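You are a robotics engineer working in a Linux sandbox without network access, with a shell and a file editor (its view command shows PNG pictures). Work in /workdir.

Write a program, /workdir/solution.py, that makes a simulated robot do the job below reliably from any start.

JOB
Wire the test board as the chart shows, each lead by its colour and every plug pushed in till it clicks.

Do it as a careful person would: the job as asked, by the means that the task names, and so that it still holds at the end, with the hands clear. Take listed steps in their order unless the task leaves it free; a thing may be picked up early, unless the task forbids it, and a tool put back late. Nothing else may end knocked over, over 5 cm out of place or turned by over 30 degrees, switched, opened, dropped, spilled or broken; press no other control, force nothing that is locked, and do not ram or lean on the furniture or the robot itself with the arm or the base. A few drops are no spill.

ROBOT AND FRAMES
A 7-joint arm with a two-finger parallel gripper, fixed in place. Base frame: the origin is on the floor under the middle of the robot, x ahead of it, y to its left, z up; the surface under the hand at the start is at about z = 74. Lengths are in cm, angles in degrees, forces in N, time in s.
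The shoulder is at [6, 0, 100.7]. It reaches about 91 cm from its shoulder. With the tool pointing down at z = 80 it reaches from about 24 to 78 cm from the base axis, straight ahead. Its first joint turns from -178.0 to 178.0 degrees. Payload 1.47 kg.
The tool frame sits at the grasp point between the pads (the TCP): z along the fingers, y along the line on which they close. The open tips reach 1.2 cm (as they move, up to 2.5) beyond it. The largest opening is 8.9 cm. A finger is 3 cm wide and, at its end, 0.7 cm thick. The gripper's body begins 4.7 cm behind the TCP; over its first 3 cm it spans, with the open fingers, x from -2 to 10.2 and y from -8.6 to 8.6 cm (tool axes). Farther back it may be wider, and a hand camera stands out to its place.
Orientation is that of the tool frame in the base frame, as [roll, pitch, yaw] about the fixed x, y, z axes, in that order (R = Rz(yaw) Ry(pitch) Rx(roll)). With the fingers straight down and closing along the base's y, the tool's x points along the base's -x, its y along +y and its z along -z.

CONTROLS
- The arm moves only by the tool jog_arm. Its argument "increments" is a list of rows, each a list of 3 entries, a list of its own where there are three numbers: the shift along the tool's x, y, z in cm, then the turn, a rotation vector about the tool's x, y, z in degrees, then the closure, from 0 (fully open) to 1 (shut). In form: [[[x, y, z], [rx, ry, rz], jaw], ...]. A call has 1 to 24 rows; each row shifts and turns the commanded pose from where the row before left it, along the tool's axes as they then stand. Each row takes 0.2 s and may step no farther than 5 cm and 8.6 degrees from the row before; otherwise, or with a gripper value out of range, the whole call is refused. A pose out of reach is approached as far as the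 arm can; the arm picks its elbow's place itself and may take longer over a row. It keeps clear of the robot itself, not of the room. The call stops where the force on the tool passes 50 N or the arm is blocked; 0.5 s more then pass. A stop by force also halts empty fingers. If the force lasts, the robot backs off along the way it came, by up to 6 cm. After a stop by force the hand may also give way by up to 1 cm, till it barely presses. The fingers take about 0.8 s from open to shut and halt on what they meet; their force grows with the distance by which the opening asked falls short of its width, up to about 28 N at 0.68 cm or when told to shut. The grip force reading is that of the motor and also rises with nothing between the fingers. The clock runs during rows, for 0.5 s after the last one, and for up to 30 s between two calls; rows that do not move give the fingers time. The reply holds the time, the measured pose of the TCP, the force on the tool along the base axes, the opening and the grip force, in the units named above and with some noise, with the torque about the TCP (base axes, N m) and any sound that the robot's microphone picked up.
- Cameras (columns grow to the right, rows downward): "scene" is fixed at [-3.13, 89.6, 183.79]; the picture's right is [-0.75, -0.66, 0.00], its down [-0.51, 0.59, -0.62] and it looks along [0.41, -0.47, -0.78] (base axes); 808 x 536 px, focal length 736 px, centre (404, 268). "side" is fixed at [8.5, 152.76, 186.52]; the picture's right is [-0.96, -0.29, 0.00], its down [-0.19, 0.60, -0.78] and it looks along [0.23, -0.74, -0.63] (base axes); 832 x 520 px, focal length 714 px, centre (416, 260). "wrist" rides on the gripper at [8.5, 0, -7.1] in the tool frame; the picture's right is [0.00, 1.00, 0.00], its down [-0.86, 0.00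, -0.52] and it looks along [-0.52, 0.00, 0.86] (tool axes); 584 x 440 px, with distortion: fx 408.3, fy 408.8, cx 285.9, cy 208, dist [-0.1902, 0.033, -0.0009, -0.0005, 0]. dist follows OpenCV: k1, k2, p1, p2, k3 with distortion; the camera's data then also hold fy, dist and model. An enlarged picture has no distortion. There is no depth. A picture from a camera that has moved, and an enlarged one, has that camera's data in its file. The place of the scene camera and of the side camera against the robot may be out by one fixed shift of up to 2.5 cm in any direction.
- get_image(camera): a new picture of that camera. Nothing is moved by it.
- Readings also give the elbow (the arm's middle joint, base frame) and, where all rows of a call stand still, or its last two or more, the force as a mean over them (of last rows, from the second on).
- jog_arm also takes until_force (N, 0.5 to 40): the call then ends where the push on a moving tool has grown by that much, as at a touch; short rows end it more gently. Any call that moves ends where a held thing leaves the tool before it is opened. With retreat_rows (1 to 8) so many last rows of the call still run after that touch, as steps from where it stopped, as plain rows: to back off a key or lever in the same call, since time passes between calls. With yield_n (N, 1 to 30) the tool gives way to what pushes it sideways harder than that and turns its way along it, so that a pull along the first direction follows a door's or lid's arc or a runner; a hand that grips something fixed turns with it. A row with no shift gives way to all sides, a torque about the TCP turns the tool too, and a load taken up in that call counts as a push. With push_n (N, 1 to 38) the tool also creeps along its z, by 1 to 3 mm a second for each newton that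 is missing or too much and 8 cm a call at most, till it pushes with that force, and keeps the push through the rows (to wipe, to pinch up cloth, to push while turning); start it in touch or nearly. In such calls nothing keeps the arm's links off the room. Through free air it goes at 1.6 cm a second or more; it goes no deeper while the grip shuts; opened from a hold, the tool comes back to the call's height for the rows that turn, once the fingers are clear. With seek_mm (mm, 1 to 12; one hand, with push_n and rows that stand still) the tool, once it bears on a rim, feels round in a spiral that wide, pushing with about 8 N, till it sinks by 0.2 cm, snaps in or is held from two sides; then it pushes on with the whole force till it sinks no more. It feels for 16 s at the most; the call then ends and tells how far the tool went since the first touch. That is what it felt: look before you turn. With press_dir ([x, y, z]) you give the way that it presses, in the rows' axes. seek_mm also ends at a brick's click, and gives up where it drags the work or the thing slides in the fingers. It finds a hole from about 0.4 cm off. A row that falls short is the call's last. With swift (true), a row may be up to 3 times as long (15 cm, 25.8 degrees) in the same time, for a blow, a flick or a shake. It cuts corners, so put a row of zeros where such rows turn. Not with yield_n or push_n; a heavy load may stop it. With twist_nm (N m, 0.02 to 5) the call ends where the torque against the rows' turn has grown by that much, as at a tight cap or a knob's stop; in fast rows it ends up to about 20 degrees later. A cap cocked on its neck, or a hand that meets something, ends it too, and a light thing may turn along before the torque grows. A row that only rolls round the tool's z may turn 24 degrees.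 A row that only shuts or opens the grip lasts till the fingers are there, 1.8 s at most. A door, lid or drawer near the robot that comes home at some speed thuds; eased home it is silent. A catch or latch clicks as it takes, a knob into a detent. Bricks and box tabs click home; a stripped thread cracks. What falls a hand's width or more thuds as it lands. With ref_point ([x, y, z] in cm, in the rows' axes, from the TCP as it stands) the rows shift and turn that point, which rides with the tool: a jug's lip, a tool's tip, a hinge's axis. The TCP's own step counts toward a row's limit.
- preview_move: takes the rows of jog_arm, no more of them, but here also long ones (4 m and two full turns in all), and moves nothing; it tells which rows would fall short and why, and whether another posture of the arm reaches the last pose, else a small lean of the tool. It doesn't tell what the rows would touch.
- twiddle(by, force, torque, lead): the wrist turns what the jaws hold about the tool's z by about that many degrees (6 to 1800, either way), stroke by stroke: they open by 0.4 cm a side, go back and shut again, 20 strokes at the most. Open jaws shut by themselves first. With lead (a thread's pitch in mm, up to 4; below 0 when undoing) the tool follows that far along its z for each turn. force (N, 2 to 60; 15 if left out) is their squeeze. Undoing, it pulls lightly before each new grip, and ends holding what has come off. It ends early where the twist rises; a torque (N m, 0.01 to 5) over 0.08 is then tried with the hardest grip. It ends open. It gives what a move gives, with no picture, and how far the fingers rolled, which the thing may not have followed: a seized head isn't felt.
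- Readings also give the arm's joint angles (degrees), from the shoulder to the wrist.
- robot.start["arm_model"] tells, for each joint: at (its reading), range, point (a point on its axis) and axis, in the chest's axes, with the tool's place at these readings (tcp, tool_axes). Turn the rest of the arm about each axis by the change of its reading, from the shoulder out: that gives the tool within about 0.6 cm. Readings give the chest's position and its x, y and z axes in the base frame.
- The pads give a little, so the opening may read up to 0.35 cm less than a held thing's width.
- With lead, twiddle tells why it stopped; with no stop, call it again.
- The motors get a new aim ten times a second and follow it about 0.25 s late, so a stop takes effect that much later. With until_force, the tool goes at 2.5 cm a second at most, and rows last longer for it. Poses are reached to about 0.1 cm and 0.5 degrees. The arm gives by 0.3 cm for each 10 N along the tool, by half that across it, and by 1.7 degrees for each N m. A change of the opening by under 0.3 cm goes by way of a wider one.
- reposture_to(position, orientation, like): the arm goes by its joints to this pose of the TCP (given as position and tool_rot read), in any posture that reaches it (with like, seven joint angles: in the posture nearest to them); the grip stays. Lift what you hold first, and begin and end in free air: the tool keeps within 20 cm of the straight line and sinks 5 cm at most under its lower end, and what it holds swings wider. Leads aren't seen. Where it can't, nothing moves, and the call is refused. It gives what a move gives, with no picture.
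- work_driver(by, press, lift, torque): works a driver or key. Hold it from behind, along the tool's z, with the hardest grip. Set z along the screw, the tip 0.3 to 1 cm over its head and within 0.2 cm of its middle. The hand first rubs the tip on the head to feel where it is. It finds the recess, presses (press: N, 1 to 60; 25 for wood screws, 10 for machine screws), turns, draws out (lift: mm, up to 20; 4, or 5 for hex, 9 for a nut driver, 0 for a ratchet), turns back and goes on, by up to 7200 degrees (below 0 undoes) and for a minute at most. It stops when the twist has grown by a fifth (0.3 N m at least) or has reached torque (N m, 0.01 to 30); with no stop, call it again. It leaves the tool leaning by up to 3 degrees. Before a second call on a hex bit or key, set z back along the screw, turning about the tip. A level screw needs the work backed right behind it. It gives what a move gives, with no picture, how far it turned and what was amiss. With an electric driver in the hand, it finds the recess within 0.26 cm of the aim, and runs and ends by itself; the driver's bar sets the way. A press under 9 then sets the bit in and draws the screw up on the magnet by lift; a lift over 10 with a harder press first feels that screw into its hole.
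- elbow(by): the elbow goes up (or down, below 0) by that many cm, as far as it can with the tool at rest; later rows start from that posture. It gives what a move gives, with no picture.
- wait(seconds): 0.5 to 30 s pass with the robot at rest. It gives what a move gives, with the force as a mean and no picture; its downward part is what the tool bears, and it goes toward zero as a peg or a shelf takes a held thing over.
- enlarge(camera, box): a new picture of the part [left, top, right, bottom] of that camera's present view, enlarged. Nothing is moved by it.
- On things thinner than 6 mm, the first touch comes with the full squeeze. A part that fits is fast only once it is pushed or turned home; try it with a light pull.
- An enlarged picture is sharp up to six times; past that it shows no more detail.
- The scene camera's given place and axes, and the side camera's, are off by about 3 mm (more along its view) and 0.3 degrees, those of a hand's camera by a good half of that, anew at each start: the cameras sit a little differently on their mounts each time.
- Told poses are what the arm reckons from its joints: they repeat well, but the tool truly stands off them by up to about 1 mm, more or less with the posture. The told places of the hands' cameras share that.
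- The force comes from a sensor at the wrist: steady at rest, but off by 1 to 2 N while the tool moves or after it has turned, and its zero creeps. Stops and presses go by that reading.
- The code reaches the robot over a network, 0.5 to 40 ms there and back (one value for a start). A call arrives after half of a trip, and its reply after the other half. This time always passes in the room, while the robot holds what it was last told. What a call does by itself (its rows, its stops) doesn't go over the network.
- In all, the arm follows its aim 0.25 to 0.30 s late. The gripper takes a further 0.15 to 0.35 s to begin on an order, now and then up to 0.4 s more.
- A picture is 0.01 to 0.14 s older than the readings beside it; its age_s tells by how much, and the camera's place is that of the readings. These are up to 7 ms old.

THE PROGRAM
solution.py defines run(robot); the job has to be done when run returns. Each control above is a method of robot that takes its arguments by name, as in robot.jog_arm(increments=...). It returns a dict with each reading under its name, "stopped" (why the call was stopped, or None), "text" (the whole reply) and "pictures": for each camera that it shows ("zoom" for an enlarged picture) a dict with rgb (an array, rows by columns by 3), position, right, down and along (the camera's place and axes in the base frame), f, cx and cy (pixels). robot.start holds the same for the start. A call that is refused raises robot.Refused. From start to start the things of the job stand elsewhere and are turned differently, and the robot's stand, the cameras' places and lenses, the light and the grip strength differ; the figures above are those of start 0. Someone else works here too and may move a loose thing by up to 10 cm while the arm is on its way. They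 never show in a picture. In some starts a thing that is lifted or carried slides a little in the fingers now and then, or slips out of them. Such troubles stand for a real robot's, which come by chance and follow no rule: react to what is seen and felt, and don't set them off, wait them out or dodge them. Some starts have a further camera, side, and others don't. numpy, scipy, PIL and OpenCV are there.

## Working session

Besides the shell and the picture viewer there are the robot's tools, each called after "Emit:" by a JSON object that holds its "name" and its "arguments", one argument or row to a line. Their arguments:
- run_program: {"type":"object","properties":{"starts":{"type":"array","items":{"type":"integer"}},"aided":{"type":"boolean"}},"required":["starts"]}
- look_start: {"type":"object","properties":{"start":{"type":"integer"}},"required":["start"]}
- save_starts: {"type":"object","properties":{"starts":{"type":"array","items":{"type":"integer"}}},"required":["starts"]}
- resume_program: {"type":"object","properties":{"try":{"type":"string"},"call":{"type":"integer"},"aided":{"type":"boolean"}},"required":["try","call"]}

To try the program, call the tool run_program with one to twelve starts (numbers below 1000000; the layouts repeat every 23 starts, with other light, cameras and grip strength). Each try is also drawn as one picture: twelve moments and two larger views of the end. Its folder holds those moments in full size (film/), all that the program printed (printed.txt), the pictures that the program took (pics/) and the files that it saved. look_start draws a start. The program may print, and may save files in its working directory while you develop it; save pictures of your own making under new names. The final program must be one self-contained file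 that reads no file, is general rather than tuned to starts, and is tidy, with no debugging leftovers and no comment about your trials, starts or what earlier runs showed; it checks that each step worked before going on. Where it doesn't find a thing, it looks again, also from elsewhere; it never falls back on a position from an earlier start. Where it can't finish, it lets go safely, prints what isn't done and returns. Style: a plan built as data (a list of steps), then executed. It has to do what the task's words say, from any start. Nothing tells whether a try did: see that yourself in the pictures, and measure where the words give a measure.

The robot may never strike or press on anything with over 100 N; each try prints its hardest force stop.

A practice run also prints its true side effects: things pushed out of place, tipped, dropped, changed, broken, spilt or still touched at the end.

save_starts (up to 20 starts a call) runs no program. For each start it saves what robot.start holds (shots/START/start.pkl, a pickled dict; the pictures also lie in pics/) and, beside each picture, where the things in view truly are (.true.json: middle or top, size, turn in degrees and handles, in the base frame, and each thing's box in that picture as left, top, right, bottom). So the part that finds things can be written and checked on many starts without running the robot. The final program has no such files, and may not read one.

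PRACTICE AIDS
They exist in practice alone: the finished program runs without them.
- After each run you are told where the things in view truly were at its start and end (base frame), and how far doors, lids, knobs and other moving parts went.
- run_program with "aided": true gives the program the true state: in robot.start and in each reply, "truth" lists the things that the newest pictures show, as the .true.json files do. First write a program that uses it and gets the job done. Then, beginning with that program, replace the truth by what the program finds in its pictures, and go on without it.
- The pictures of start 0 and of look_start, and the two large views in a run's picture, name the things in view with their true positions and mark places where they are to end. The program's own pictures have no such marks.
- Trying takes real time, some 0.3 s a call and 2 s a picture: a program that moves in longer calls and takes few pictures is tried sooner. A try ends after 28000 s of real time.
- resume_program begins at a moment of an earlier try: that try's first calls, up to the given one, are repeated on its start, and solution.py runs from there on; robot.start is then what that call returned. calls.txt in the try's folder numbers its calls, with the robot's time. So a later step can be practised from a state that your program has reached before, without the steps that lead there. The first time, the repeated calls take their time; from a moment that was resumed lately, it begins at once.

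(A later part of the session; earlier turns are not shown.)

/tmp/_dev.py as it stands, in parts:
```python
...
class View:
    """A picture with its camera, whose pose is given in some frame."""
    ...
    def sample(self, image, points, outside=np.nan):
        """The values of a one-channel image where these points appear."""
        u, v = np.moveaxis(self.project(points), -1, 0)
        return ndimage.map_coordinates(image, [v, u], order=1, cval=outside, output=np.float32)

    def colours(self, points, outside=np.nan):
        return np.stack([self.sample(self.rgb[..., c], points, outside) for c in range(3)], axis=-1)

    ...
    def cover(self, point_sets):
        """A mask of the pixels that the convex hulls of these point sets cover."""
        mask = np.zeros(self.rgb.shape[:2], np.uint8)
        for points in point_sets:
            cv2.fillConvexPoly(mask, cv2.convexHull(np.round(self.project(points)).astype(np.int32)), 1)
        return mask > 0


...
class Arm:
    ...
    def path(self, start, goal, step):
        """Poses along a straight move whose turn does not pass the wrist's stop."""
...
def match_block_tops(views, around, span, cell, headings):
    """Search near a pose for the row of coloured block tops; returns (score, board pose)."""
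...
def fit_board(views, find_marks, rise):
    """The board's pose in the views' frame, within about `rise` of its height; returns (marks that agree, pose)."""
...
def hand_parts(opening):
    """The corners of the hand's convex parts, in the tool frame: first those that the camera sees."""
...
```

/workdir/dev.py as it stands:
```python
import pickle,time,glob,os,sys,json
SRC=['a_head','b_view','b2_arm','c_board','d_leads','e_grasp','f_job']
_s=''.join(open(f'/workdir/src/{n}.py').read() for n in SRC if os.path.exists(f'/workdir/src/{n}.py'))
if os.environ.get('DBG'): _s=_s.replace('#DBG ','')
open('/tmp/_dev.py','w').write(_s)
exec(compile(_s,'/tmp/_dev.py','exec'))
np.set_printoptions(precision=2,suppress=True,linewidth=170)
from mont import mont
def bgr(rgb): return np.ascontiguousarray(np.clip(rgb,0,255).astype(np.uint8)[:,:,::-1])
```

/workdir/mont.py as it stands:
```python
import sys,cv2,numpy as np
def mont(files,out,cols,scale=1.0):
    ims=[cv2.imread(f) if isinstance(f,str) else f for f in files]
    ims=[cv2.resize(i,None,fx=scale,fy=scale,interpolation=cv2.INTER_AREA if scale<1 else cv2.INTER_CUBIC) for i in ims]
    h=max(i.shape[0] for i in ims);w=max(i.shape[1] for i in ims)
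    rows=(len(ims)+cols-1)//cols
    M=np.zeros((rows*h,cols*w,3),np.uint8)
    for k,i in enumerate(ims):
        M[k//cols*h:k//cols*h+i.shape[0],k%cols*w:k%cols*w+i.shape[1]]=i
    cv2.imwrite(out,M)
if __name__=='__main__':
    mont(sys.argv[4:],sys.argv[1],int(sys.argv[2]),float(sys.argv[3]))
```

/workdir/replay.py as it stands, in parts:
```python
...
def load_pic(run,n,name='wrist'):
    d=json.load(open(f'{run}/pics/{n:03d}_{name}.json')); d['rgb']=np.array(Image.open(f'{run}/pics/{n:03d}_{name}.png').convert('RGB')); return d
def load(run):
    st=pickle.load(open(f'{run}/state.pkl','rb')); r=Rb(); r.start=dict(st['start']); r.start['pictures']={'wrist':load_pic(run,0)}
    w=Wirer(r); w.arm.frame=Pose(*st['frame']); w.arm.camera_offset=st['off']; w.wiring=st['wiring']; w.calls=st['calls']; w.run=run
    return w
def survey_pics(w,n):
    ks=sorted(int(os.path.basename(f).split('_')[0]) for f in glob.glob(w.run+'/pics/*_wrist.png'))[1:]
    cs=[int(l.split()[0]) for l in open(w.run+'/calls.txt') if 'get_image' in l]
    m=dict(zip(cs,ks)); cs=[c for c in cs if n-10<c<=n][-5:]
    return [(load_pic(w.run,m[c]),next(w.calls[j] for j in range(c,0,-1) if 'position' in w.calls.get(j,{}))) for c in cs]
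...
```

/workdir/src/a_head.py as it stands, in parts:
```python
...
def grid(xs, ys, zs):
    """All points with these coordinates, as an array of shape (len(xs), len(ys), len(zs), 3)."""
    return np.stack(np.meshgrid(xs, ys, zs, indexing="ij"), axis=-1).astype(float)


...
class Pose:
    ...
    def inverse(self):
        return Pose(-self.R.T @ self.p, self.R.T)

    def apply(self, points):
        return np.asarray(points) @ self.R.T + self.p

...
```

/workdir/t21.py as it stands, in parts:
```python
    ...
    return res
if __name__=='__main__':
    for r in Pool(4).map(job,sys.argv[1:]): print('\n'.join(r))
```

View /workdir/v/m2.jpg

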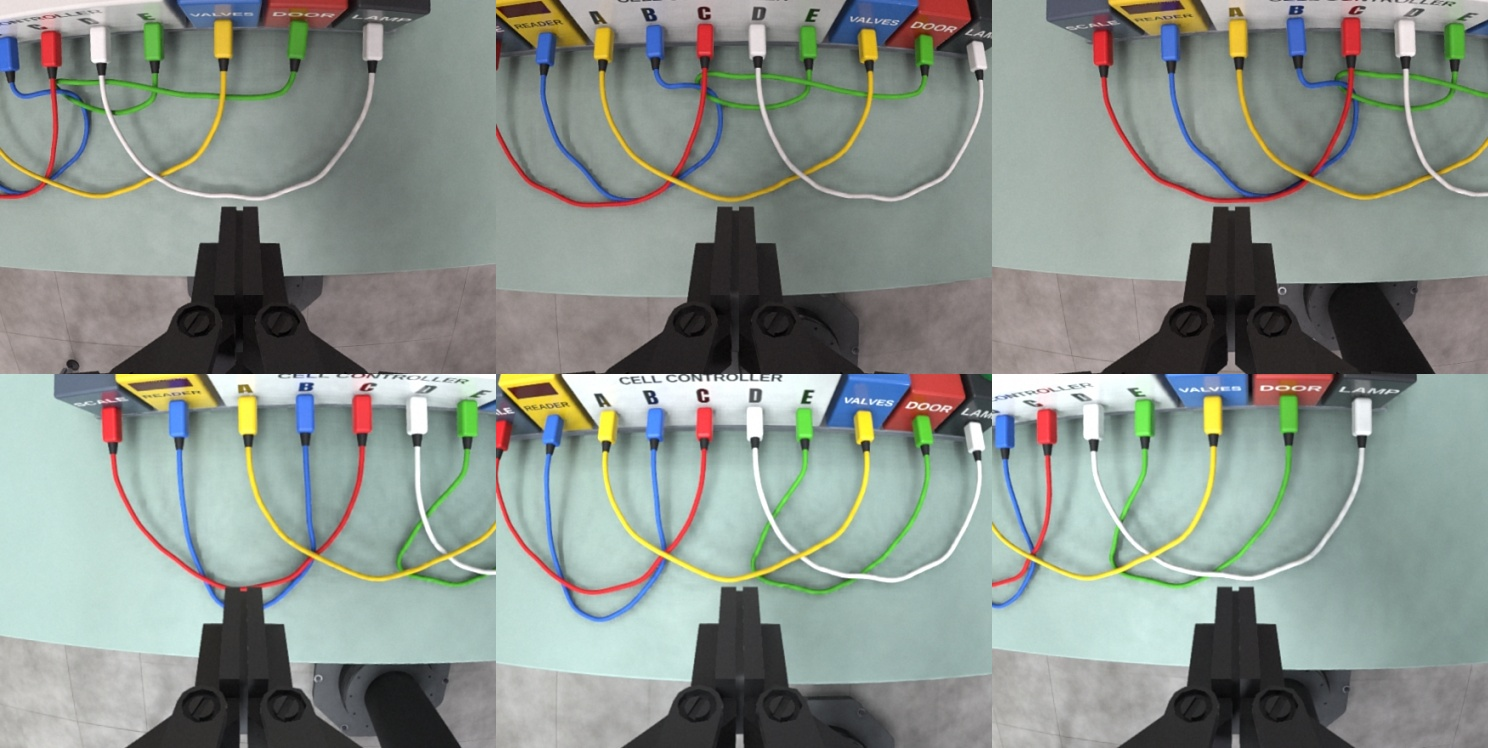

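Emit:
{"name": "run_program", "arguments": {
  "starts": [232,239,243,244,245,246,248,249,250,251,252,233],
  "aided": false
}}

```text
start 232: the program ran to its end; ended at 1065 s after 439 calls; force stops 0; side effects: none; picture: runs/022_start232/film.png
truly, at the start (base frame, cm): yellow lead middle [43.2, 11.5, 74.4]; yellow plug middle [37.2, 31.0, 74.7], turned -38.0 degrees; yellow plug middle [45.5, -8.4, 74.7], turned -51.0 degrees; white lead middle [46.4, 31.4, 74.3]; white plug middle [45.4, 51.8, 74.7], turned -72.0 degrees; white plug middle [46.0, 11.0, 74.7], turned -94.0 degrees; red lead middle [51.7, 12.2, 74.3]; red plug middle [48.4, 32.3, 74.7], turned 56.0 degrees; red plug middle [54.0, -8.0, 74.7], turned -64.0 degrees; green lead middle [43.5, 20.9, 74.4]; green plug middle [49.7, 40.3, 74.8], turned -112.0 degrees; green plug middle [38.0, 1.1, 74.7], turned -15.0 degrees; blue lead middle [51.6, 19.5, 74.4]; blue plug middle [51.8, 39.9, 74.7], turned -105.0 degrees; blue plug middle [51.8, -1.0, 74.7], turned -76.0 degrees; test board middle [58.4, 23.3, 81.5], turned -90.0 degrees
truly, at the end (base frame, cm): yellow lead middle [43.9, 23.4, 76.1]; yellow plug middle [52.9, 35.3, 78.0], turned -59.0 degrees; yellow plug middle [53.0, 11.7, 78.0], turned -129.0 degrees; white lead middle [43.7, 10.7, 75.8]; white plug middle [53.0, 21.8, 78.0], turned -81.0 degrees; white plug middle [53.0, -0.3, 78.0], turned -126.0 degrees; red lead middle [43.3, 36.4, 75.9]; red plug middle [52.9, 46.9, 78.0], turned -72.0 degrees; red plug middle [53.0, 26.3, 78.0], turned -123.0 degrees; green lead middle [42.4, 11.5, 76.0]; green plug middle [53.0, 5.7, 78.0], turned 108.0 degrees; green plug middle [53.0, 17.3, 78.0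], turned 107.0 degrees; blue lead middle [42.4, 36.0, 75.9]; blue plug middle [53.0, 30.8, 78.0], turned -16.0 degrees; blue plug middle [52.9, 40.9, 78.0], turned 97.0 degrees; pan buffer middle [48.7, 67.5, 75.5], turned 180.0 degrees
Starting over with the blue lead: the fingers met something beside the plug
The board is wired as the chart shows.

start 239: the program ran to its end; ended at 1144 s after 439 calls; force stops 0; side effects: none; picture: runs/022_start239/film.png
truly, at the start (base frame, cm): yellow lead middle [36.9, 4.1, 74.4]; yellow plug middle [43.4, 23.3, 74.7], turned -107.0 degrees; yellow plug middle [35.6, -15.7, 74.7], turned -130.0 degrees; white lead middle [38.9, 19.5, 74.3]; white plug middle [37.0, 39.9, 74.7], turned -82.0 degrees; white plug middle [41.2, -0.8, 74.7], turned -101.0 degrees; red lead middle [48.8, 5.0, 74.3]; red plug middle [54.8, 24.4, 74.7], turned -115.0 degrees; red plug middle [46.4, -15.2, 74.7], turned -131.0 degrees; green lead middle [47.4, 11.0, 74.5]; green plug middle [45.6, 31.0, 74.7], turned -176.0 degrees; green plug middle [54.9, -7.7, 75.0], turned 16.0 degrees; blue lead middle [53.4, 7.5, 74.3]; blue plug middle [52.9, 28.0, 74.7], turned 111.0 degrees; blue plug middle [53.8, -13.0, 74.7], turned 94.0 degrees; test board middle [60.2, 7.0, 81.5], turned -90.0 degrees
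truly, at the end (base frame, cm): yellow lead middle [45.5, 7.1, 76.4]; yellow plug middle [54.8, -4.6, 78.0], turned 61.0 degrees; yellow plug middle [54.7, 19.0, 78.0], turned -105.0 degrees; white lead middle [45.2, -5.4, 76.6]; white plug middle [54.8, 5.5, 78.0], turned 77.0 degrees; white plug middle [54.8, -16.5, 77.9], turned 144.0 degrees; red lead middle [45.1, 20.4, 75.8]; red plug middle [54.8, 10.0, 78.0], turned 72.0 degrees; red plug middle [54.7, 30.6, 78.0], turned 107.0 degrees; green lead middle [44.5, -3.9, 76.0]; green plug middle [54.8, -10.6, 78.0], turned -52.0 degrees; green plug middle [54.8, 1.0, 78.0], turned -112.0 degrees; blue lead middle [44.1, 19.7, 76.0]; blue plug middle [54.7, 24.6, 78.0], turned -84.0 degrees; blue plug middle [54.8, 14.5, 78.0], turned -113.0 degrees; cool pack middle [55.2, -33.5, 74.8], turned -90.0 degrees
Starting over with the blue lead: the fingers met something beside the plug
Starting over with the blue lead: the fingers met something beside the plug
The board is wired as the chart shows.

start 243: the program ran to its end; ended at 1075 s after 419 calls; force stops 0; side effects: none; picture: runs/022_start243/film.png
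truly, at the start (base frame, cm): yellow lead middle [46.1, 18.4, 74.3]; yellow plug middle [46.8, 38.9, 74.7], turned -62.0 degrees; yellow plug middle [45.4, -2.0, 74.7], turned -80.0 degrees; white lead middle [52.3, 26.6, 74.3]; white plug middle [54.1, 47.0, 74.7], turned 93.0 degrees; white plug middle [50.5, 6.2, 74.7], turned -178.0 degrees; red lead middle [55.8, 10.9, 74.5]; red plug middle [44.9, 28.0, 74.9], turned 25.0 degrees; red plug middle [62.7, -8.2, 74.7], turned -157.0 degrees; green lead middle [57.2, 27.7, 74.4]; green plug middle [57.8, 48.1, 74.7], turned -19.0 degrees; green plug middle [54.4, 7.5, 74.8], turned -104.0 degrees; blue lead middle [61.8, 22.4, 74.3]; blue plug middle [62.1, 42.9, 74.7], turned -107.0 degrees; blue plug middle [61.5, 1.9, 74.7], turned -61.0 degrees
truly, at the end (base frame, cm): yellow lead middle [55.6, 22.6, 76.0]; yellow plug middle [64.9, 11.1, 78.0], turned -77.0 degrees; yellow plug middle [64.5, 34.7, 78.0], turned -101.0 degrees; white lead middle [55.4, 9.6, 76.4]; white plug middle [64.8, 21.2, 78.0], turned -78.0 degrees; white plug middle [65.0, -0.9, 78.0], turned 87.0 degrees; red lead middle [54.7, 35.9, 76.3]; red plug middle [64.7, 25.7, 78.0], turned -168.0 degrees; red plug middle [64.4, 46.3, 78.0], turned 140.0 degrees; green lead middle [54.8, 13.3, 75.9]; green plug middle [64.8, 16.8, 77.9], turned 32.0 degrees; green plug middle [65.0, 5.1, 78.0], turned 106.0 degrees; blue lead middle [54.1, 34.2, 75.7]; blue plug middle [64.6, 30.2, 77.9], turned -51.0 degrees; blue plug middle [64.4, 40.3, 78.0], turned -104.0 degrees; cool pack middle [65.2, -23.5, 74.8], turned -90.0 degrees
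The board is wired as the chart shows.

start 244: the program ran to its end; ended at 945 s after 350 calls; force stops 0; side effects: none; picture: runs/022_start244/film.png
truly, at the start (base frame, cm): yellow lead middle [43.2, 8.7, 74.3]; yellow plug middle [42.9, 29.2, 74.7], turned -95.0 degrees; yellow plug middle [43.4, -11.8, 74.7], turned -18.0 degrees; white lead middle [44.5, 23.1, 74.4]; white plug middle [46.0, 43.5, 74.7], turned -6.0 degrees; white plug middle [41.0, 3.0, 74.7], turned -110.0 degrees; red lead middle [54.8, 5.7, 74.4]; red plug middle [49.9, 25.6, 74.7], turned -112.0 degrees; red plug middle [59.4, -14.2, 74.7], turned -15.0 degrees; green lead middle [53.1, 16.6, 74.3]; green plug middle [52.7, 36.9, 74.7], turned -106.0 degrees; green plug middle [51.9, -3.7, 74.7], turned -121.0 degrees; blue lead middle [56.0, 17.8, 74.4]; blue plug middle [56.4, 38.3, 74.7], turned -68.0 degrees; blue plug middle [54.6, -2.6, 74.8], turned -97.0 degrees; cool pack middle [60.2, -28.5, 74.8], turned -90.0 degrees
truly, at the end (base frame, cm): yellow lead middle [49.6, 18.2, 76.3]; yellow plug middle [58.9, 6.4, 78.0], turned -84.0 degrees; yellow plug middle [58.7, 29.9, 78.0], turned -100.0 degrees; white lead middle [49.5, 5.8, 75.9]; white plug middle [58.8, 16.5, 78.0], turned -66.0 degrees; white plug middle [59.0, -5.6, 78.0], turned 94.0 degrees; red lead middle [49.0, 31.2, 76.5]; red plug middle [58.7, 41.6, 78.0], turned -106.0 degrees; red plug middle [58.8, 21.0, 78.1], turned -5.0 degrees; green lead middle [48.8, 6.0, 77.0]; green plug middle [58.8, 12.0, 78.0], turned 79.0 degrees; green plug middle [58.9, 0.3, 78.0], turned 96.0 degrees; blue lead middle [48.2, 30.0, 75.8]; blue plug middle [58.8, 25.5, 78.0], turned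 75.0 degrees; blue plug middle [58.7, 35.6, 78.0], turned 99.0 degrees; cool pack middle [60.2, -28.5, 74.8], turned -90.0 degrees
The board is wired as the chart shows.

start 245: the program ran to its end; ended at 1596 s after 842 calls; force stops 0; side effects: tb yellow lead a on the floor; picture: runs/022_start245/film.png
truly, at the start (base frame, cm): yellow lead middle [52.4, 5.8, 74.6]; yellow plug middle [65.7, 21.2, 74.9], turned -47.0 degrees; yellow plug middle [38.5, -9.2, 74.7], turned 137.0 degrees; white lead middle [58.8, 12.6, 74.4]; white plug middle [73.0, 27.4, 74.7], turned 151.0 degrees; white plug middle [44.8, -2.2, 75.3], turned -17.0 degrees; red lead middle [56.8, 1.0, 74.5]; red plug middle [75.2, 8.7, 75.0], turned 109.0 degrees; red plug middle [43.0, -13.2, 74.7], turned -32.0 degrees; green lead middle [63.1, 5.7, 74.3]; green plug middle [76.3, 21.3, 74.7], turned -123.0 degrees; green plug middle [50.3, -10.3, 74.7], turned -156.0 degrees; blue lead middle [62.8, -1.2, 74.3]; blue plug middle [77.8, 12.8, 74.7], turned 43.0 degrees; blue plug middle [47.9, -15.2, 74.7], turned -20.0 degrees; cool pack middle [36.6, -34.4, 74.8], turned -135.0 degrees
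truly, at the end (base frame, cm): yellow lead middle [35.8, 14.0, 2.4]; yellow plug middle [55.7, 15.6, 0.7], turned 100.0 degrees; yellow plug middle [16.4, 9.8, 5.4], turned -69.0 degrees; white lead middle [51.5, -3.3, 76.4]; white plug middle [65.9, -2.6, 78.0], turned -135.0 degrees; white plug middle [49.8, -17.8, 78.1], turned -11.0 degrees; red lead middle [70.1, 14.6, 75.9]; red plug middle [69.2, 0.5, 78.0], turned -122.0 degrees; red plug middle [84.2, 14.6, 78.0], turned -140.0 degrees; green lead middle [50.8, -2.5, 75.8]; green plug middle [54.2, -13.7, 78.0], turned -139.0 degrees; green plug middle [62.6, -5.7, 78.0], turned 167.0 degrees; blue lead middle [68.9, 14.8, 76.0]; blue plug middle [79.8, 10.5, 78.0], turned -134.0 degrees; blue plug middle [72.4, 3.5, 78.0], turned 66.0 degrees; pan buffer middle [96.3, 34.5, 75.5], turned 135.0 degrees
truly, parts that move: white mailer left inner wall turns from 90 (shut) to 0 (open) degrees: -0 at the start, -0 to -0 on the way, -0 at the end
Not done: plug in every lead, clear the hand (too many rounds).
the yellow lead is not in A
the yellow lead is not in VALVES

start 246: the program ran to its end; ended at 848 s after 342 calls; force stops 0; side effects: none; picture: runs/022_start246/film.png
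truly, at the start (base frame, cm): yellow lead middle [44.3, -18.8, 74.3]; yellow plug middle [59.1, -4.6, 74.7], turned -142.0 degrees; yellow plug middle [29.6, -33.0, 74.7], turned -125.0 degrees; white lead middle [53.9, -17.9, 74.3]; white plug middle [69.0, -4.1, 74.7], turned -136.0 degrees; white plug middle [38.8, -31.7, 74.7], turned -144.0 degrees; red lead middle [46.7, -28.6, 74.3]; red plug middle [62.0, -15.0, 74.7], turned -139.0 degrees; red plug middle [31.3, -42.2, 74.7], turned -143.0 degrees; green lead middle [58.3, -24.5, 74.3]; green plug middle [73.9, -11.3, 74.7], turned -138.0 degrees; green plug middle [42.6, -37.7, 74.7], turned -146.0 degrees; blue lead middle [51.2, -38.0, 74.3]; blue plug middle [64.8, -22.6, 74.7], turned -148.0 degrees; blue plug middle [37.8, -53.4, 74.7], turned -122.0 degrees; wiring chart middle [72.3, -48.3, 97.3], turned -135.0 degrees
truly, at the end (base frame, cm): yellow lead middle [54.0, -23.0, 76.6]; yellow plug middle [68.8, -21.2, 78.0], turned -125.0 degrees; yellow plug middle [52.2, -37.9, 78.0], turned 80.0 degrees; white lead middle [44.7, -31.9, 76.4]; white plug middle [43.7, -46.4, 78.0], turned 8.0 degrees; white plug middle [59.3, -30.8, 78.0], turned 137.0 degrees; red lead middle [62.6, -13.6, 76.6]; red plug middle [77.0, -13.0, 78.0], turned 132.0 degrees; red plug middle [62.5, -27.6, 78.0], turned 55.0 degrees; green lead middle [44.6, -30.5, 75.9]; green plug middle [47.9, -42.1, 78.0], turned -130.0 degrees; green plug middle [56.1, -33.9, 78.0], turned 52.0 degrees; blue lead middle [61.7, -13.2, 75.9]; blue plug middle [65.6, -24.4, 78.0], turned -90.0 degrees; blue plug middle [72.8, -17.2, 78.0], turned 48.0 degrees; cool pack middle [26.0, -66.3, 74.8], turned -135.0 degrees
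The board is wired as the chart shows.

start 248: the program ran to its end; ended at 1130 s after 416 calls; force stops 0; side effects: none; picture: runs/022_start248/film.png
truly, at the start (base frame, cm): yellow lead middle [40.0, 11.3, 74.3]; yellow plug middle [40.6, 31.7, 74.7], turned -98.0 degrees; yellow plug middle [39.3, -9.2, 74.7], turned -81.0 degrees; white lead middle [45.1, 22.5, 74.3]; white plug middle [45.2, 43.0, 74.7], turned -88.0 degrees; white plug middle [44.9, 2.1, 74.7], turned -96.0 degrees; red lead middle [48.7, 28.8, 74.3]; red plug middle [49.3, 49.3, 74.7], turned -92.0 degrees; red plug middle [48.1, 8.4, 74.7], turned -97.0 degrees; green lead middle [55.1, 26.5, 74.3]; green plug middle [57.1, 46.9, 74.7], turned -81.0 degrees; green plug middle [53.1, 6.1, 74.7], turned -151.0 degrees; blue lead middle [57.4, 18.6, 74.3]; blue plug middle [57.7, 39.1, 74.7], turned 166.0 degrees; blue plug middle [57.8, -1.9, 74.7], turned 41.0 degrees; cool pack middle [60.2, -23.5, 74.8], turned -90.0 degrees
truly, at the end (base frame, cm): yellow lead middle [49.7, 20.1, 76.5]; yellow plug middle [59.0, 8.3, 78.0], turned 60.0 degrees; yellow plug middle [58.9, 32.0, 77.9], turned -178.0 degrees; white lead middle [49.5, 7.3, 76.3]; white plug middle [59.0, 18.5, 78.0], turned 88.0 degrees; white plug middle [59.0, -3.6, 78.0], turned -128.0 degrees; red lead middle [49.2, 33.4, 76.2]; red plug middle [58.9, 43.6, 78.0], turned -76.0 degrees; red plug middle [58.9, 23.0, 78.0], turned 78.0 degrees; green lead middle [48.6, 7.7, 75.8]; green plug middle [59.0, 2.4, 78.0], turned -75.0 degrees; green plug middle [59.0, 14.0, 78.0], turned -124.0 degrees; blue lead middle [48.5, 31.5, 75.8]; blue plug middle [58.9, 37.6, 78.0], turned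 -22.0 degrees; blue plug middle [58.9, 27.5, 78.0], turned -170.0 degrees; pan buffer middle [53.7, 67.5, 75.5], turned 180.0 degrees
The board is wired as the chart shows.

start 249: the program ran to its end; ended at 953 s after 364 calls; force stops 0; side effects: none; picture: runs/022_start249/film.png
truly, at the start (base frame, cm): yellow lead middle [38.9, -18.1, 74.3]; yellow plug middle [54.4, -4.8, 74.7], turned -145.0 degrees; yellow plug middle [23.4, -31.5, 74.7], turned -128.0 degrees; white lead middle [47.8, -15.2, 74.3]; white plug middle [62.1, -0.5, 74.7], turned -132.0 degrees; white plug middle [33.5, -29.9, 74.7], turned -140.0 degrees; red lead middle [39.0, -30.5, 74.3]; red plug middle [54.3, -16.9, 74.7], turned -139.0 degrees; red plug middle [23.7, -44.1, 74.7], turned -143.0 degrees; green lead middle [53.7, -18.8, 74.3]; green plug middle [67.9, -4.0, 74.7], turned -132.0 degrees; green plug middle [39.6, -33.7, 74.7], turned -140.0 degrees; blue lead middle [56.1, -23.6, 74.3]; blue plug middle [70.1, -8.5, 74.7], turned -149.0 degrees; blue plug middle [42.2, -38.6, 74.7], turned -124.0 degrees
truly, at the end (base frame, cm): yellow lead middle [48.1, -21.7, 76.6]; yellow plug middle [45.9, -36.6, 78.0], turned -119.0 degrees; yellow plug middle [63.0, -20.3, 78.0], turned 55.0 degrees; white lead middle [38.6, -30.4, 76.3]; white plug middle [37.2, -44.9, 78.0], turned 5.0 degrees; white plug middle [53.2, -29.6, 78.0], turned 176.0 degrees; red lead middle [57.1, -12.4, 76.1]; red plug middle [56.5, -26.5, 77.9], turned -76.0 degrees; red plug middle [71.4, -12.3, 78.0], turned 88.0 degrees; green lead middle [38.7, -29.0, 75.8]; green plug middle [50.0, -32.7, 78.0], turned -19.0 degrees; green plug middle [41.5, -40.7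, 77.9], turned 94.0 degrees; blue lead middle [55.9, -12.4, 75.8]; blue plug middle [67.1, -16.4, 78.0], turned -133.0 degrees; blue plug middle [59.7, -23.4, 77.9], turned -135.0 degrees; pan buffer middle [82.2, 6.2, 75.5], turned 135.0 degrees
The board is wired as the chart shows.

start 250: the program ran to its end; ended at 1172 s after 484 calls; force stops 0; side effects: none; picture: runs/022_start250/film.png
truly, at the start (base frame, cm): yellow lead middle [27.8, 41.0, 74.3]; yellow plug middle [7.3, 40.3, 74.7], turned -6.0 degrees; yellow plug middle [48.2, 41.7, 74.7], turned 36.0 degrees; white lead middle [16.8, 43.4, 74.3]; white plug middle [-3.6, 42.1, 74.7], turned 32.0 degrees; white plug middle [37.2, 42.6, 74.7], turned -144.0 degrees; red lead middle [30.6, 47.3, 74.3]; red plug middle [10.2, 49.2, 74.7], turned -1.0 degrees; red plug middle [51.0, 45.4, 74.7], turned -30.0 degrees; green lead middle [17.1, 53.7, 74.4]; green plug middle [-3.2, 51.3, 74.7], turned -33.0 degrees; green plug middle [37.1, 57.8, 74.7], turned 27.0 degrees; blue lead middle [28.5, 54.9, 74.3]; blue plug middle [8.0, 56.3, 74.7], turned -100.0 degrees; blue plug middle [48.9, 53.6, 74.7], turned 12.0 degrees; test board middle [23.1, 63.5, 81.5], turned 1.0 degrees
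truly, at the end (base frame, cm): yellow lead middle [23.2, 48.7, 76.9]; yellow plug middle [11.2, 57.9, 78.1], turned -127.0 degrees; yellow plug middle [34.8, 58.2, 78.0], turned -69.0 degrees; white lead middle [35.9, 48.5, 76.4]; white plug middle [24.7, 58.1, 78.0], turned 165.0 degrees; white plug middle [46.7, 58.3, 78.0], turned 167.0 degrees; red lead middle [10.0, 48.1, 76.3]; red plug middle [20.2, 58.0, 78.0], turned 153.0 degrees; red plug middle [-0.4, 57.8, 78.0], turned -165.0 degrees; green lead middle [37.1, 48.1, 76.2]; green plug middle [40.8, 58.2, 78.0], turned -180.0 degrees; green plug middle [29.1, 58.0, 77.9], turned 180.0 degrees; blue lead middle [10.9, 47.3, 75.8]; blue plug middle [15.7, 57.9, 78.0], turned 140.0 degrees; blue plug middle [5.6, 57.8, 78.0], turned -32.0 degrees; cool pack middle [68.5, 60.2, 74.8], turned 0.0 degrees
Starting over with the blue lead: the fingers met something beside the plug
Starting over with the blue lead: the fingers met something beside the plug
Starting over with the blue lead: the fingers met something beside the plug
The board is wired as the chart shows.

start 251: the program ran to its end; ended at 1805 s after 919 calls; force stops 0; side effects: tb yellow lead a on the floor; tb yellow lead b on the floor; picture: runs/022_start251/film.png
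truly, at the start (base frame, cm): yellow lead middle [35.1, -13.1, 74.3]; yellow plug middle [49.5, 1.4, 74.7], turned -140.0 degrees; yellow plug middle [20.6, -27.7, 74.7], turned -124.0 degrees; white lead middle [40.1, -15.5, 74.3]; white plug middle [53.9, -0.3, 74.7], turned -130.0 degrees; white plug middle [26.3, -30.6, 74.7], turned -138.0 degrees; red lead middle [39.7, -24.3, 74.3]; red plug middle [53.3, -9.1, 74.7], turned -133.0 degrees; red plug middle [26.0, -39.5, 74.7], turned -137.0 degrees; green lead middle [53.2, -16.2, 74.3]; green plug middle [68.3, -2.4, 74.7], turned -136.0 degrees; green plug middle [38.0, -30.0, 74.7], turned -144.0 degrees; blue lead middle [43.8, -27.2, 74.3]; blue plug middle [58.7, -13.2, 74.7], turned -153.0 degrees; blue plug middle [29.0, -41.3, 74.7], turned -128.0 degrees; wiring chart middle [65.2, -41.2, 97.3], turned -135.0 degrees
truly, at the end (base frame, cm): yellow lead middle [10.4, -31.4, 0.6]; yellow plug middle [-7.2, -41.9, 0.7], turned 119.0 degrees; yellow plug middle [28.7, -22.2, 0.7], turned -67.0 degrees; white lead middle [37.6, -25.0, 76.4]; white plug middle [36.3, -39.5, 78.0], turned 52.0 degrees; white plug middle [52.2, -24.2, 78.0], turned 31.0 degrees; red lead middle [55.7, -7.4, 76.4]; red plug middle [70.2, -6.8, 78.0], turned 11.0 degrees; red plug middle [55.4, -21.0, 78.0], turned -43.0 degrees; green lead middle [37.2, -24.1, 75.8]; green plug middle [48.9, -27.3, 78.0], turned 7.0 degrees; green plug middle [40.6, -35.4, 78.0], turned 61.0 degrees; blue lead middle [54.2, -7.7, 75.8]; blue plug middle [58.6, -18.0, 78.0], turned -58.0 degrees; blue plug middle [65.9, -11.0, 78.0], turned 60.0 degrees; brass nut middle [78.3, 20.7, 74.8], turned 135.0 degrees
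Starting over with the yellow lead: the yellow plug is not where it was seen
Starting over with the yellow lead: the yellow plug is not where it was seen
Starting over with the yellow lead: the yellow plug is not where it was seen
Starting over with the yellow lead: the yellow plug is not where it was seen
Starting over with the yellow lead: the fingers shut to 2.64 cm on the yellow plug
Not done: plug in every lead, clear the hand (too many rounds).
the yellow lead is not in A
the yellow lead is not in VALVES

start 252: the program ran to its end; ended at 1036 s after 390 calls; force stops 0; side effects: none; picture: runs/022_start252/film.png
truly, at the start (base frame, cm): yellow lead middle [41.0, 1.4, 74.3]; yellow plug middle [40.8, 21.8, 74.7], turned -95.0 degrees; yellow plug middle [41.3, -19.1, 74.7], turned -78.0 degrees; white lead middle [43.3, 21.6, 74.3]; white plug middle [42.7, 42.1, 74.7], turned -86.0 degrees; white plug middle [44.0, 1.1, 74.7], turned -94.0 degrees; red lead middle [48.0, 8.2, 74.3]; red plug middle [48.2, 28.6, 74.7], turned -91.0 degrees; red plug middle [47.7, -12.3, 74.7], turned -96.0 degrees; green lead middle [50.5, 17.5, 74.3]; green plug middle [49.1, 37.9, 74.7], turned -84.0 degrees; green plug middle [52.0, -2.9, 74.7], turned -92.0 degrees; blue lead middle [57.0, 6.6, 74.3]; blue plug middle [56.8, 27.0, 74.7], turned -106.0 degrees; blue plug middle [57.3, -13.9, 74.7], turned -80.0 degrees; test board middle [64.3, 12.6, 81.5], turned -89.0 degrees
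truly, at the end (base frame, cm): yellow lead middle [49.6, 12.7, 76.7]; yellow plug middle [59.2, 0.9, 78.0], turned -171.0 degrees; yellow plug middle [58.6, 24.5, 78.0], turned 84.0 degrees; white lead middle [49.6, -0.2, 76.5]; white plug middle [58.9, 11.0, 78.0], turned 87.0 degrees; white plug middle [59.4, -11.1, 78.0], turned 97.0 degrees; red lead middle [48.8, 25.6, 76.2]; red plug middle [58.8, 15.5, 78.0], turned -75.0 degrees; red plug middle [58.4, 36.1, 78.0], turned 177.0 degrees; green lead middle [48.7, 0.8, 75.9]; green plug middle [59.0, 6.5, 78.0], turned -1.0 degrees; green plug middle [59.3, -5.1, 78.0], turned 96.0 degrees; blue lead middle [48.2, 23.9, 75.8]; blue plug middle [58.7, 20.0, 78.0], turned -48.0 degrees; blue plug middle [58.5, 30.1, 78.0], turned 103.0 degrees; pan buffer middle [53.7, 57.5, 75.5], turned 180.0 degrees
The board is wired as the chart shows.

start 233: the program ran to its end; ended at 1193 s after 446 calls; force stops 0; side effects: none; picture: runs/022_start233/film.png
truly, at the start (base frame, cm): yellow lead middle [43.0, 16.2, 74.3]; yellow plug middle [38.7, 36.2, 74.7], turned -100.0 degrees; yellow plug middle [45.4, -4.1, 74.7], turned 71.0 degrees; white lead middle [44.1, 28.9, 74.4]; white plug middle [45.4, 49.3, 74.7], turned 99.0 degrees; white plug middle [40.4, 8.9, 74.8], turned -108.0 degrees; red lead middle [43.2, 27.9, 74.5]; red plug middle [40.1, 47.9, 74.7], turned -55.0 degrees; red plug middle [48.3, 8.1, 74.7], turned -53.0 degrees; green lead middle [54.4, 32.8, 74.3]; green plug middle [56.7, 53.1, 74.7], turned -95.0 degrees; green plug middle [52.1, 12.4, 74.7], turned -103.0 degrees; blue lead middle [56.8, 24.7, 74.3]; blue plug middle [57.6, 45.2, 74.7], turned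 -109.0 degrees; blue plug middle [56.0, 4.3, 74.7], turned -83.0 degrees; test board middle [65.4, 25.8, 81.5], turned -90.0 degrees
truly, at the end (base frame, cm): yellow lead middle [50.7, 26.4, 76.6]; yellow plug middle [59.9, 14.3, 78.0], turned -85.0 degrees; yellow plug middle [60.1, 37.8, 78.0], turned 135.0 degrees; white lead middle [51.7, 14.7, 78.0]; white plug middle [59.5, 2.1, 77.9], turned 77.0 degrees; white plug middle [59.9, 24.3, 77.9], turned 133.0 degrees; red lead middle [50.3, 39.1, 76.3]; red plug middle [60.2, 49.4, 78.0], turned 47.0 degrees; red plug middle [60.0, 28.8, 78.0], turned -140.0 degrees; green lead middle [49.4, 13.8, 75.9]; green plug middle [59.9, 19.9, 78.0], turned -18.0 degrees; green plug middle [59.8, 8.2, 78.0], turned 131.0 degrees; blue lead middle [49.5, 38.2, 75.8]; blue plug middle [60.0, 43.5, 78.0], turned 30.0 degrees; blue plug middle [60.0, 33.3, 77.9], turned 156.0 degrees; pan buffer middle [53.7, 72.5, 75.5], turned 180.0 degrees
Starting over with the red lead: the fingers met something beside the plug
The board is wired as the chart shows.
```

```bash
cd /workdir; diff <(cat src/[a-f]*.py) <(cat src_v7/[a-f]*.py) && echo same; head -c 1500 runs/022_start245/calls.txt; ls runs/022_start245/pics | head; cat runs/022_start245/pics/$(ls runs/022_start245/pics | grep json | tail -1) | head -c 900
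```

```text
same
1 1.8 s jog_arm
2 4.2 s reposture_to
3 4.2 s get_image
4 5.8 s reposture_to
5 5.8 s get_image
6 7.4 s reposture_to
7 7.4 s get_image
8 8.9 s reposture_to
9 8.9 s get_image
10 16.2 s reposture_to
11 16.2 s get_image
12 18.8 s jog_arm
13 21.2 s reposture_to
14 21.2 s get_image
15 23.6 s reposture_to
16 23.6 s get_image
17 25.0 s reposture_to
18 25.0 s get_image
19 26.7 s reposture_to
20 26.7 s get_image
21 29.0 s reposture_to
22 29.0 s get_image
23 45.8 s reposture_to
24 47.5 s jog_arm
25 48.6 s jog_arm
26 49.7 s jog_arm
27 52.0 s jog_arm
28 56.0 s jog_arm
29 57.7 s jog_arm
30 63.0 s jog_arm
31 64.4 s jog_arm
32 65.1 s jog_arm
33 67.6 s reposture_to
34 67.6 s get_image
35 69.6 s reposture_to
36 69.6 s get_image
37 71.0 s reposture_to
38 71.0 s get_image
39 72.7 s reposture_to
40 72.7 s get_image
41 74.9 s reposture_to
42 75.0 s get_image
43 88.3 s jog_arm
44 89.9 s jog_arm
45 91.0 s jog_arm
46 91.0 s enlarge
47 92.1 s jog_arm
48 94.9 s jog_arm
49 95.7 s jog_arm
50 97.0 s jog_arm
51 100.1 s jog_arm
52 102.3 s jog_arm
53 107.6 s jog_arm
54 109.0 s jog_arm
55 114.3 s jog_arm
56 119.7 s jog_arm
57 125.0 s jog_arm
58 130.4 s jog_arm
59 135.7 s jog_arm
60 139.5 s jog_arm
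61 144.8 s jog_arm
62 150.2 s jog_arm
63 152.3 s jog_arm
64 155.7 s jog_arm
65 157.5 s jog_arm
66 160.7 s jog_arm
67 164.1 s jog_arm
68 165.2 s jog_arm
69 167.2 s jog_arm
70 168.3 s jog_arm
71 169.6 s jog_arm
72 171.6 s reposture_to
73 171.6 s get_image
74 173.7 s reposture_to
75 173.7 s get_image
76 175.1 s repostur000_scene.json
000_scene.png
000_side.json
000_side.png
000_wrist.json
000_wrist.png
003_wrist.json
003_wrist.png
006_wrist.json
006_wrist.png
{"position": [82.73, 30.03, 113.8], "right": [-0.2101, -0.9761, -0.0558], "down": [-0.952, 0.2172, -0.2157], "along": [0.2227, 0.0079, -0.9749], "f": 408.3, "cx": 285.9, "cy": 208.0, "fy": 408.8, "dist": [-0.1902, 0.033, -0.0009, -0.0005, 0], "model": "radial", "age_s": 0.048}
```

View /workdir/runs/022_start245/film.png

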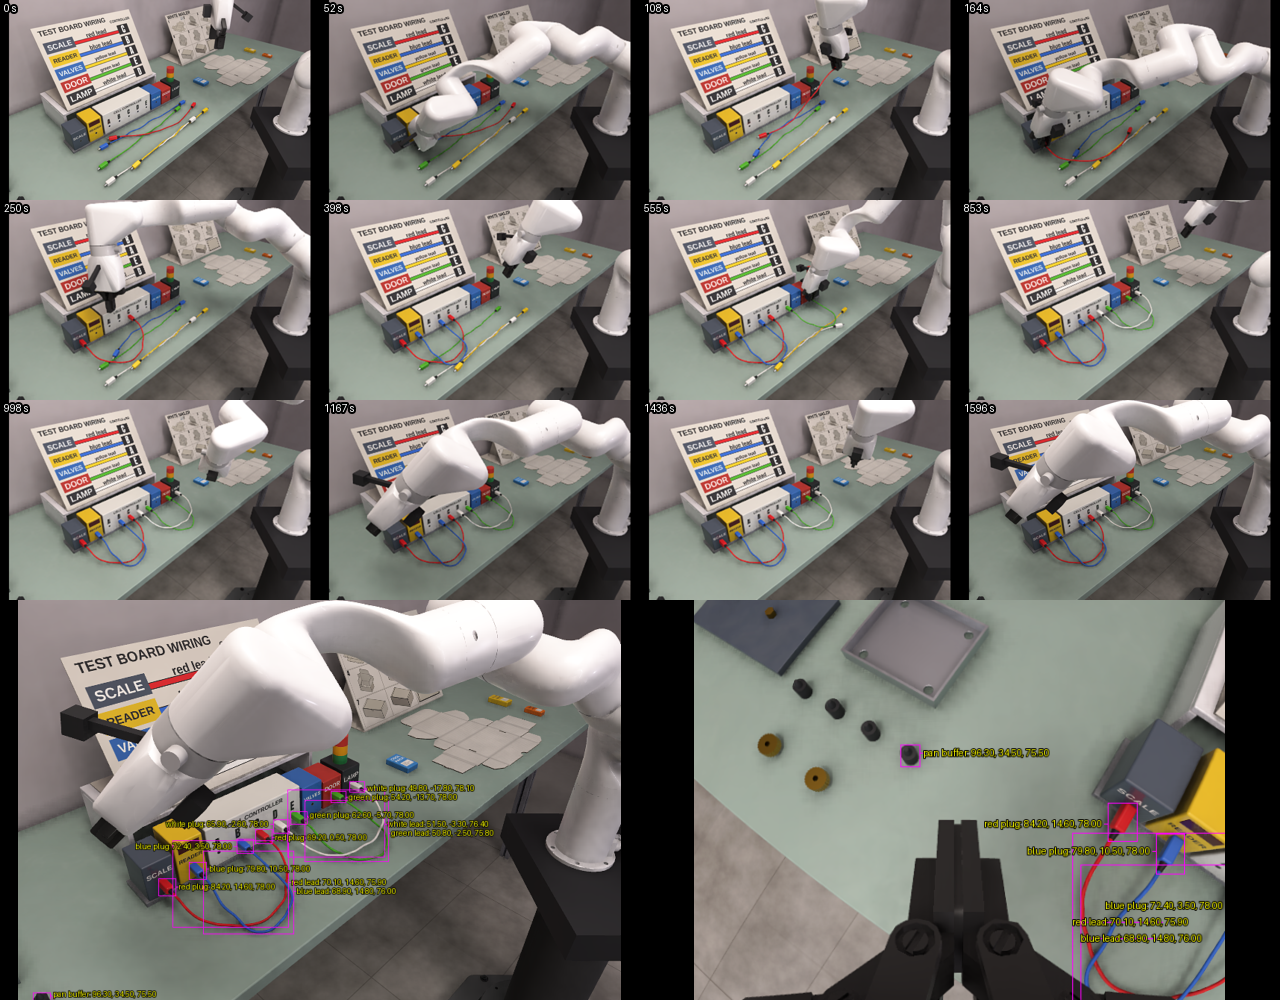

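View /workdir/runs/022_start251/film.png

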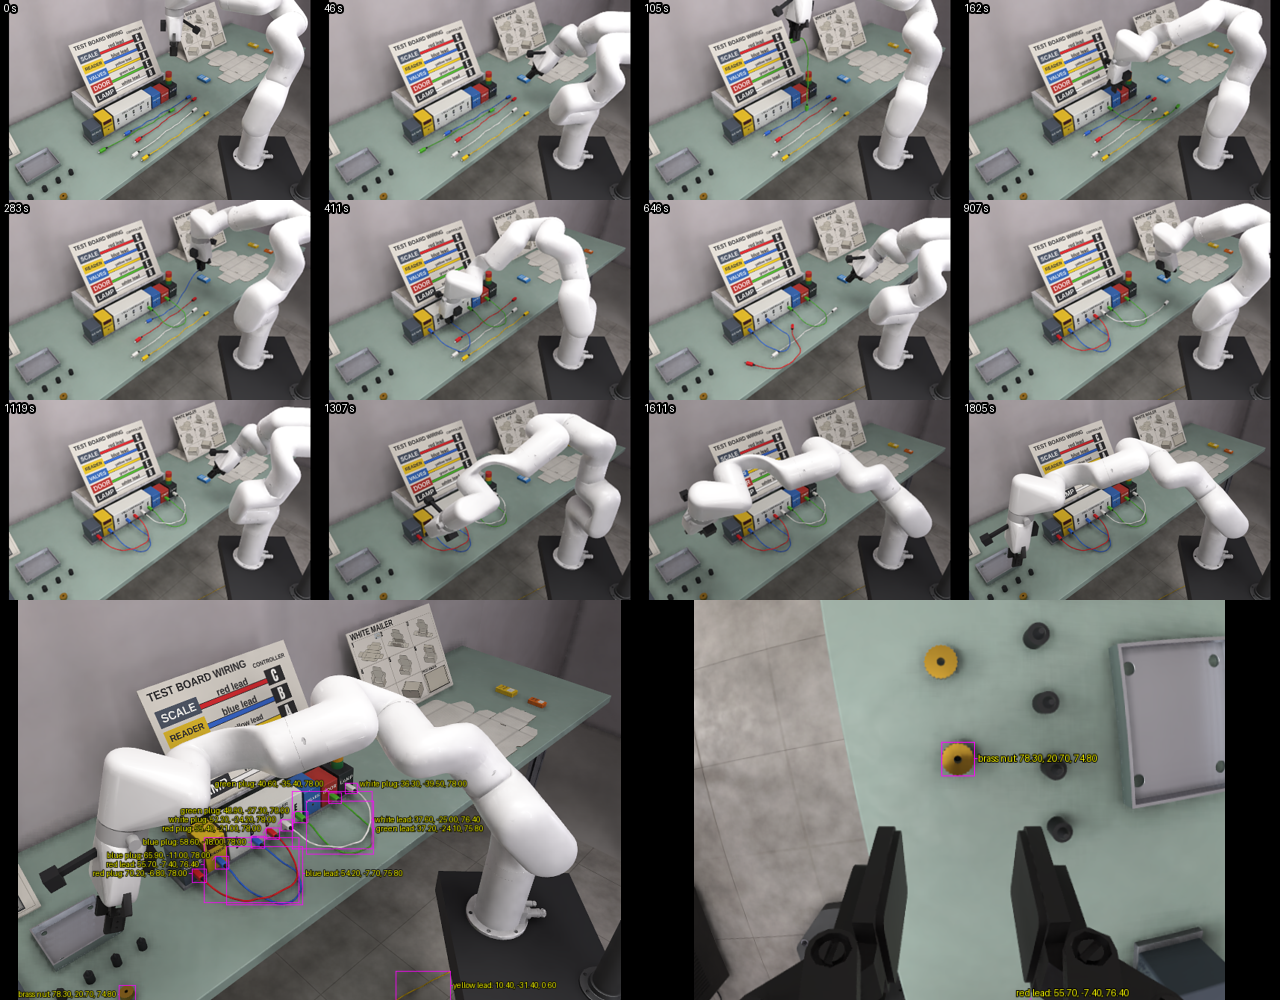

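```bash
cd /workdir; cat > tv.py <<'E'
"""Top views of each survey of a final-build run: tv.py RUN out t0 t1"""
from dev import *
from PIL import Image
def load_pic(run,n,name='wrist'):
    d=json.load(open(f'{run}/pics/{n:03d}_{name}.json')); d['rgb']=np.array(Image.open(f'{run}/pics/{n:03d}_{name}.png').convert('RGB')); return d
def calls(run): return [(int(l.split()[0]),float(l.split()[1]),l.split()[3]) for l in open(run+'/calls.txt')]
def surveys(run):
    ks=sorted(int(os.path.basename(f).split('_')[0]) for f in glob.glob(run+'/pics/*_wrist.png'))[1:]
    C=[c for c in calls(run) if c[2]=='get_image']; G=[]
    for c,k in zip(C,ks):
        if G and c[0]-G[-1][-1][0][0]<=2: G[-1].append((c,k))
        else: G.append([(c,k)])
    return G
def frame_of(run):
    s=[load_pic(run,0,'scene')]; _,f=match_block_tops([View(s[0])],Pose(np.array([6,0,74.])),90,1.0,np.arange(-180,180,4))
    g=surveys(run)[0][:4]; P=[load_pic(run,k) for _,k in g]
    f=f@match_block_tops([View(p,f) for p in P],Pose(),11,0.35,np.arange(-18,18.1,1.0))[1]
    return f@fit_board([View(p,f) for p in P[1:]],find_sockets,10.)[1]
def top(run,f,g,k=7):
    P=grid(np.arange(4,-30,-1/k),np.arange(50,-50,-1/k),[0.3])[:,:,0]; im=np.zeros(P.shape[:2]+(3,),np.float32); best=np.full(P.shape[:2],1e9)
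    mount=Pose(np.array([8.5,0,-7.1]),np.array([[0,1,0],[-.856,0,-.517],[-.517,0,.856]]).T)
    for _,n in g:
        v=View(load_pic(run,n),f); tool=v.camera@mount.inverse()
        hand=cv2.dilate(np.uint8(v.cover([tool.apply(p) for p in hand_parts(0.)[:6]])),np.ones((15,15)))
        d=np.linalg.norm(P-v.camera.p,axis=-1); d[v.sample(hand,P,1.)>0]=1e9; m=d<best; best[m]=d[m]; im[m]=v.colours(P[m],0)
    im=bgr(im); cv2.putText(im,'%s call %d t%.0f'%(run[-3:],g[-1][0][0],g[-1][0][1]),(5,20),0,.6,(0,0,255),2)
    for x in (-10,-20): cv2.line(im,(0,int((4-x)*k)),(12,int((4-x)*k)),(0,0,0),2)
    return im
if __name__=='__main__':
    run=sys.argv[1]; f=frame_of(run); t0,t1=map(float,sys.argv[3:5])
    I=[top(run,f,g) for g in surveys(run)[1:] if t0<=g[-1][0][1]<=t1 and len(g)>2]
    if len(I)%2: I.append(0*I[0])
    cv2.imwrite(sys.argv[2],np.vstack([np.hstack(I[i:i+2]) for i in range(0,len(I),2)]))
E
python3 tv.py runs/022_start245 v/a245.jpg 380 800; python3 tv.py runs/022_start251 v/a251.jpg 330 760
```

```text
(no output)
```

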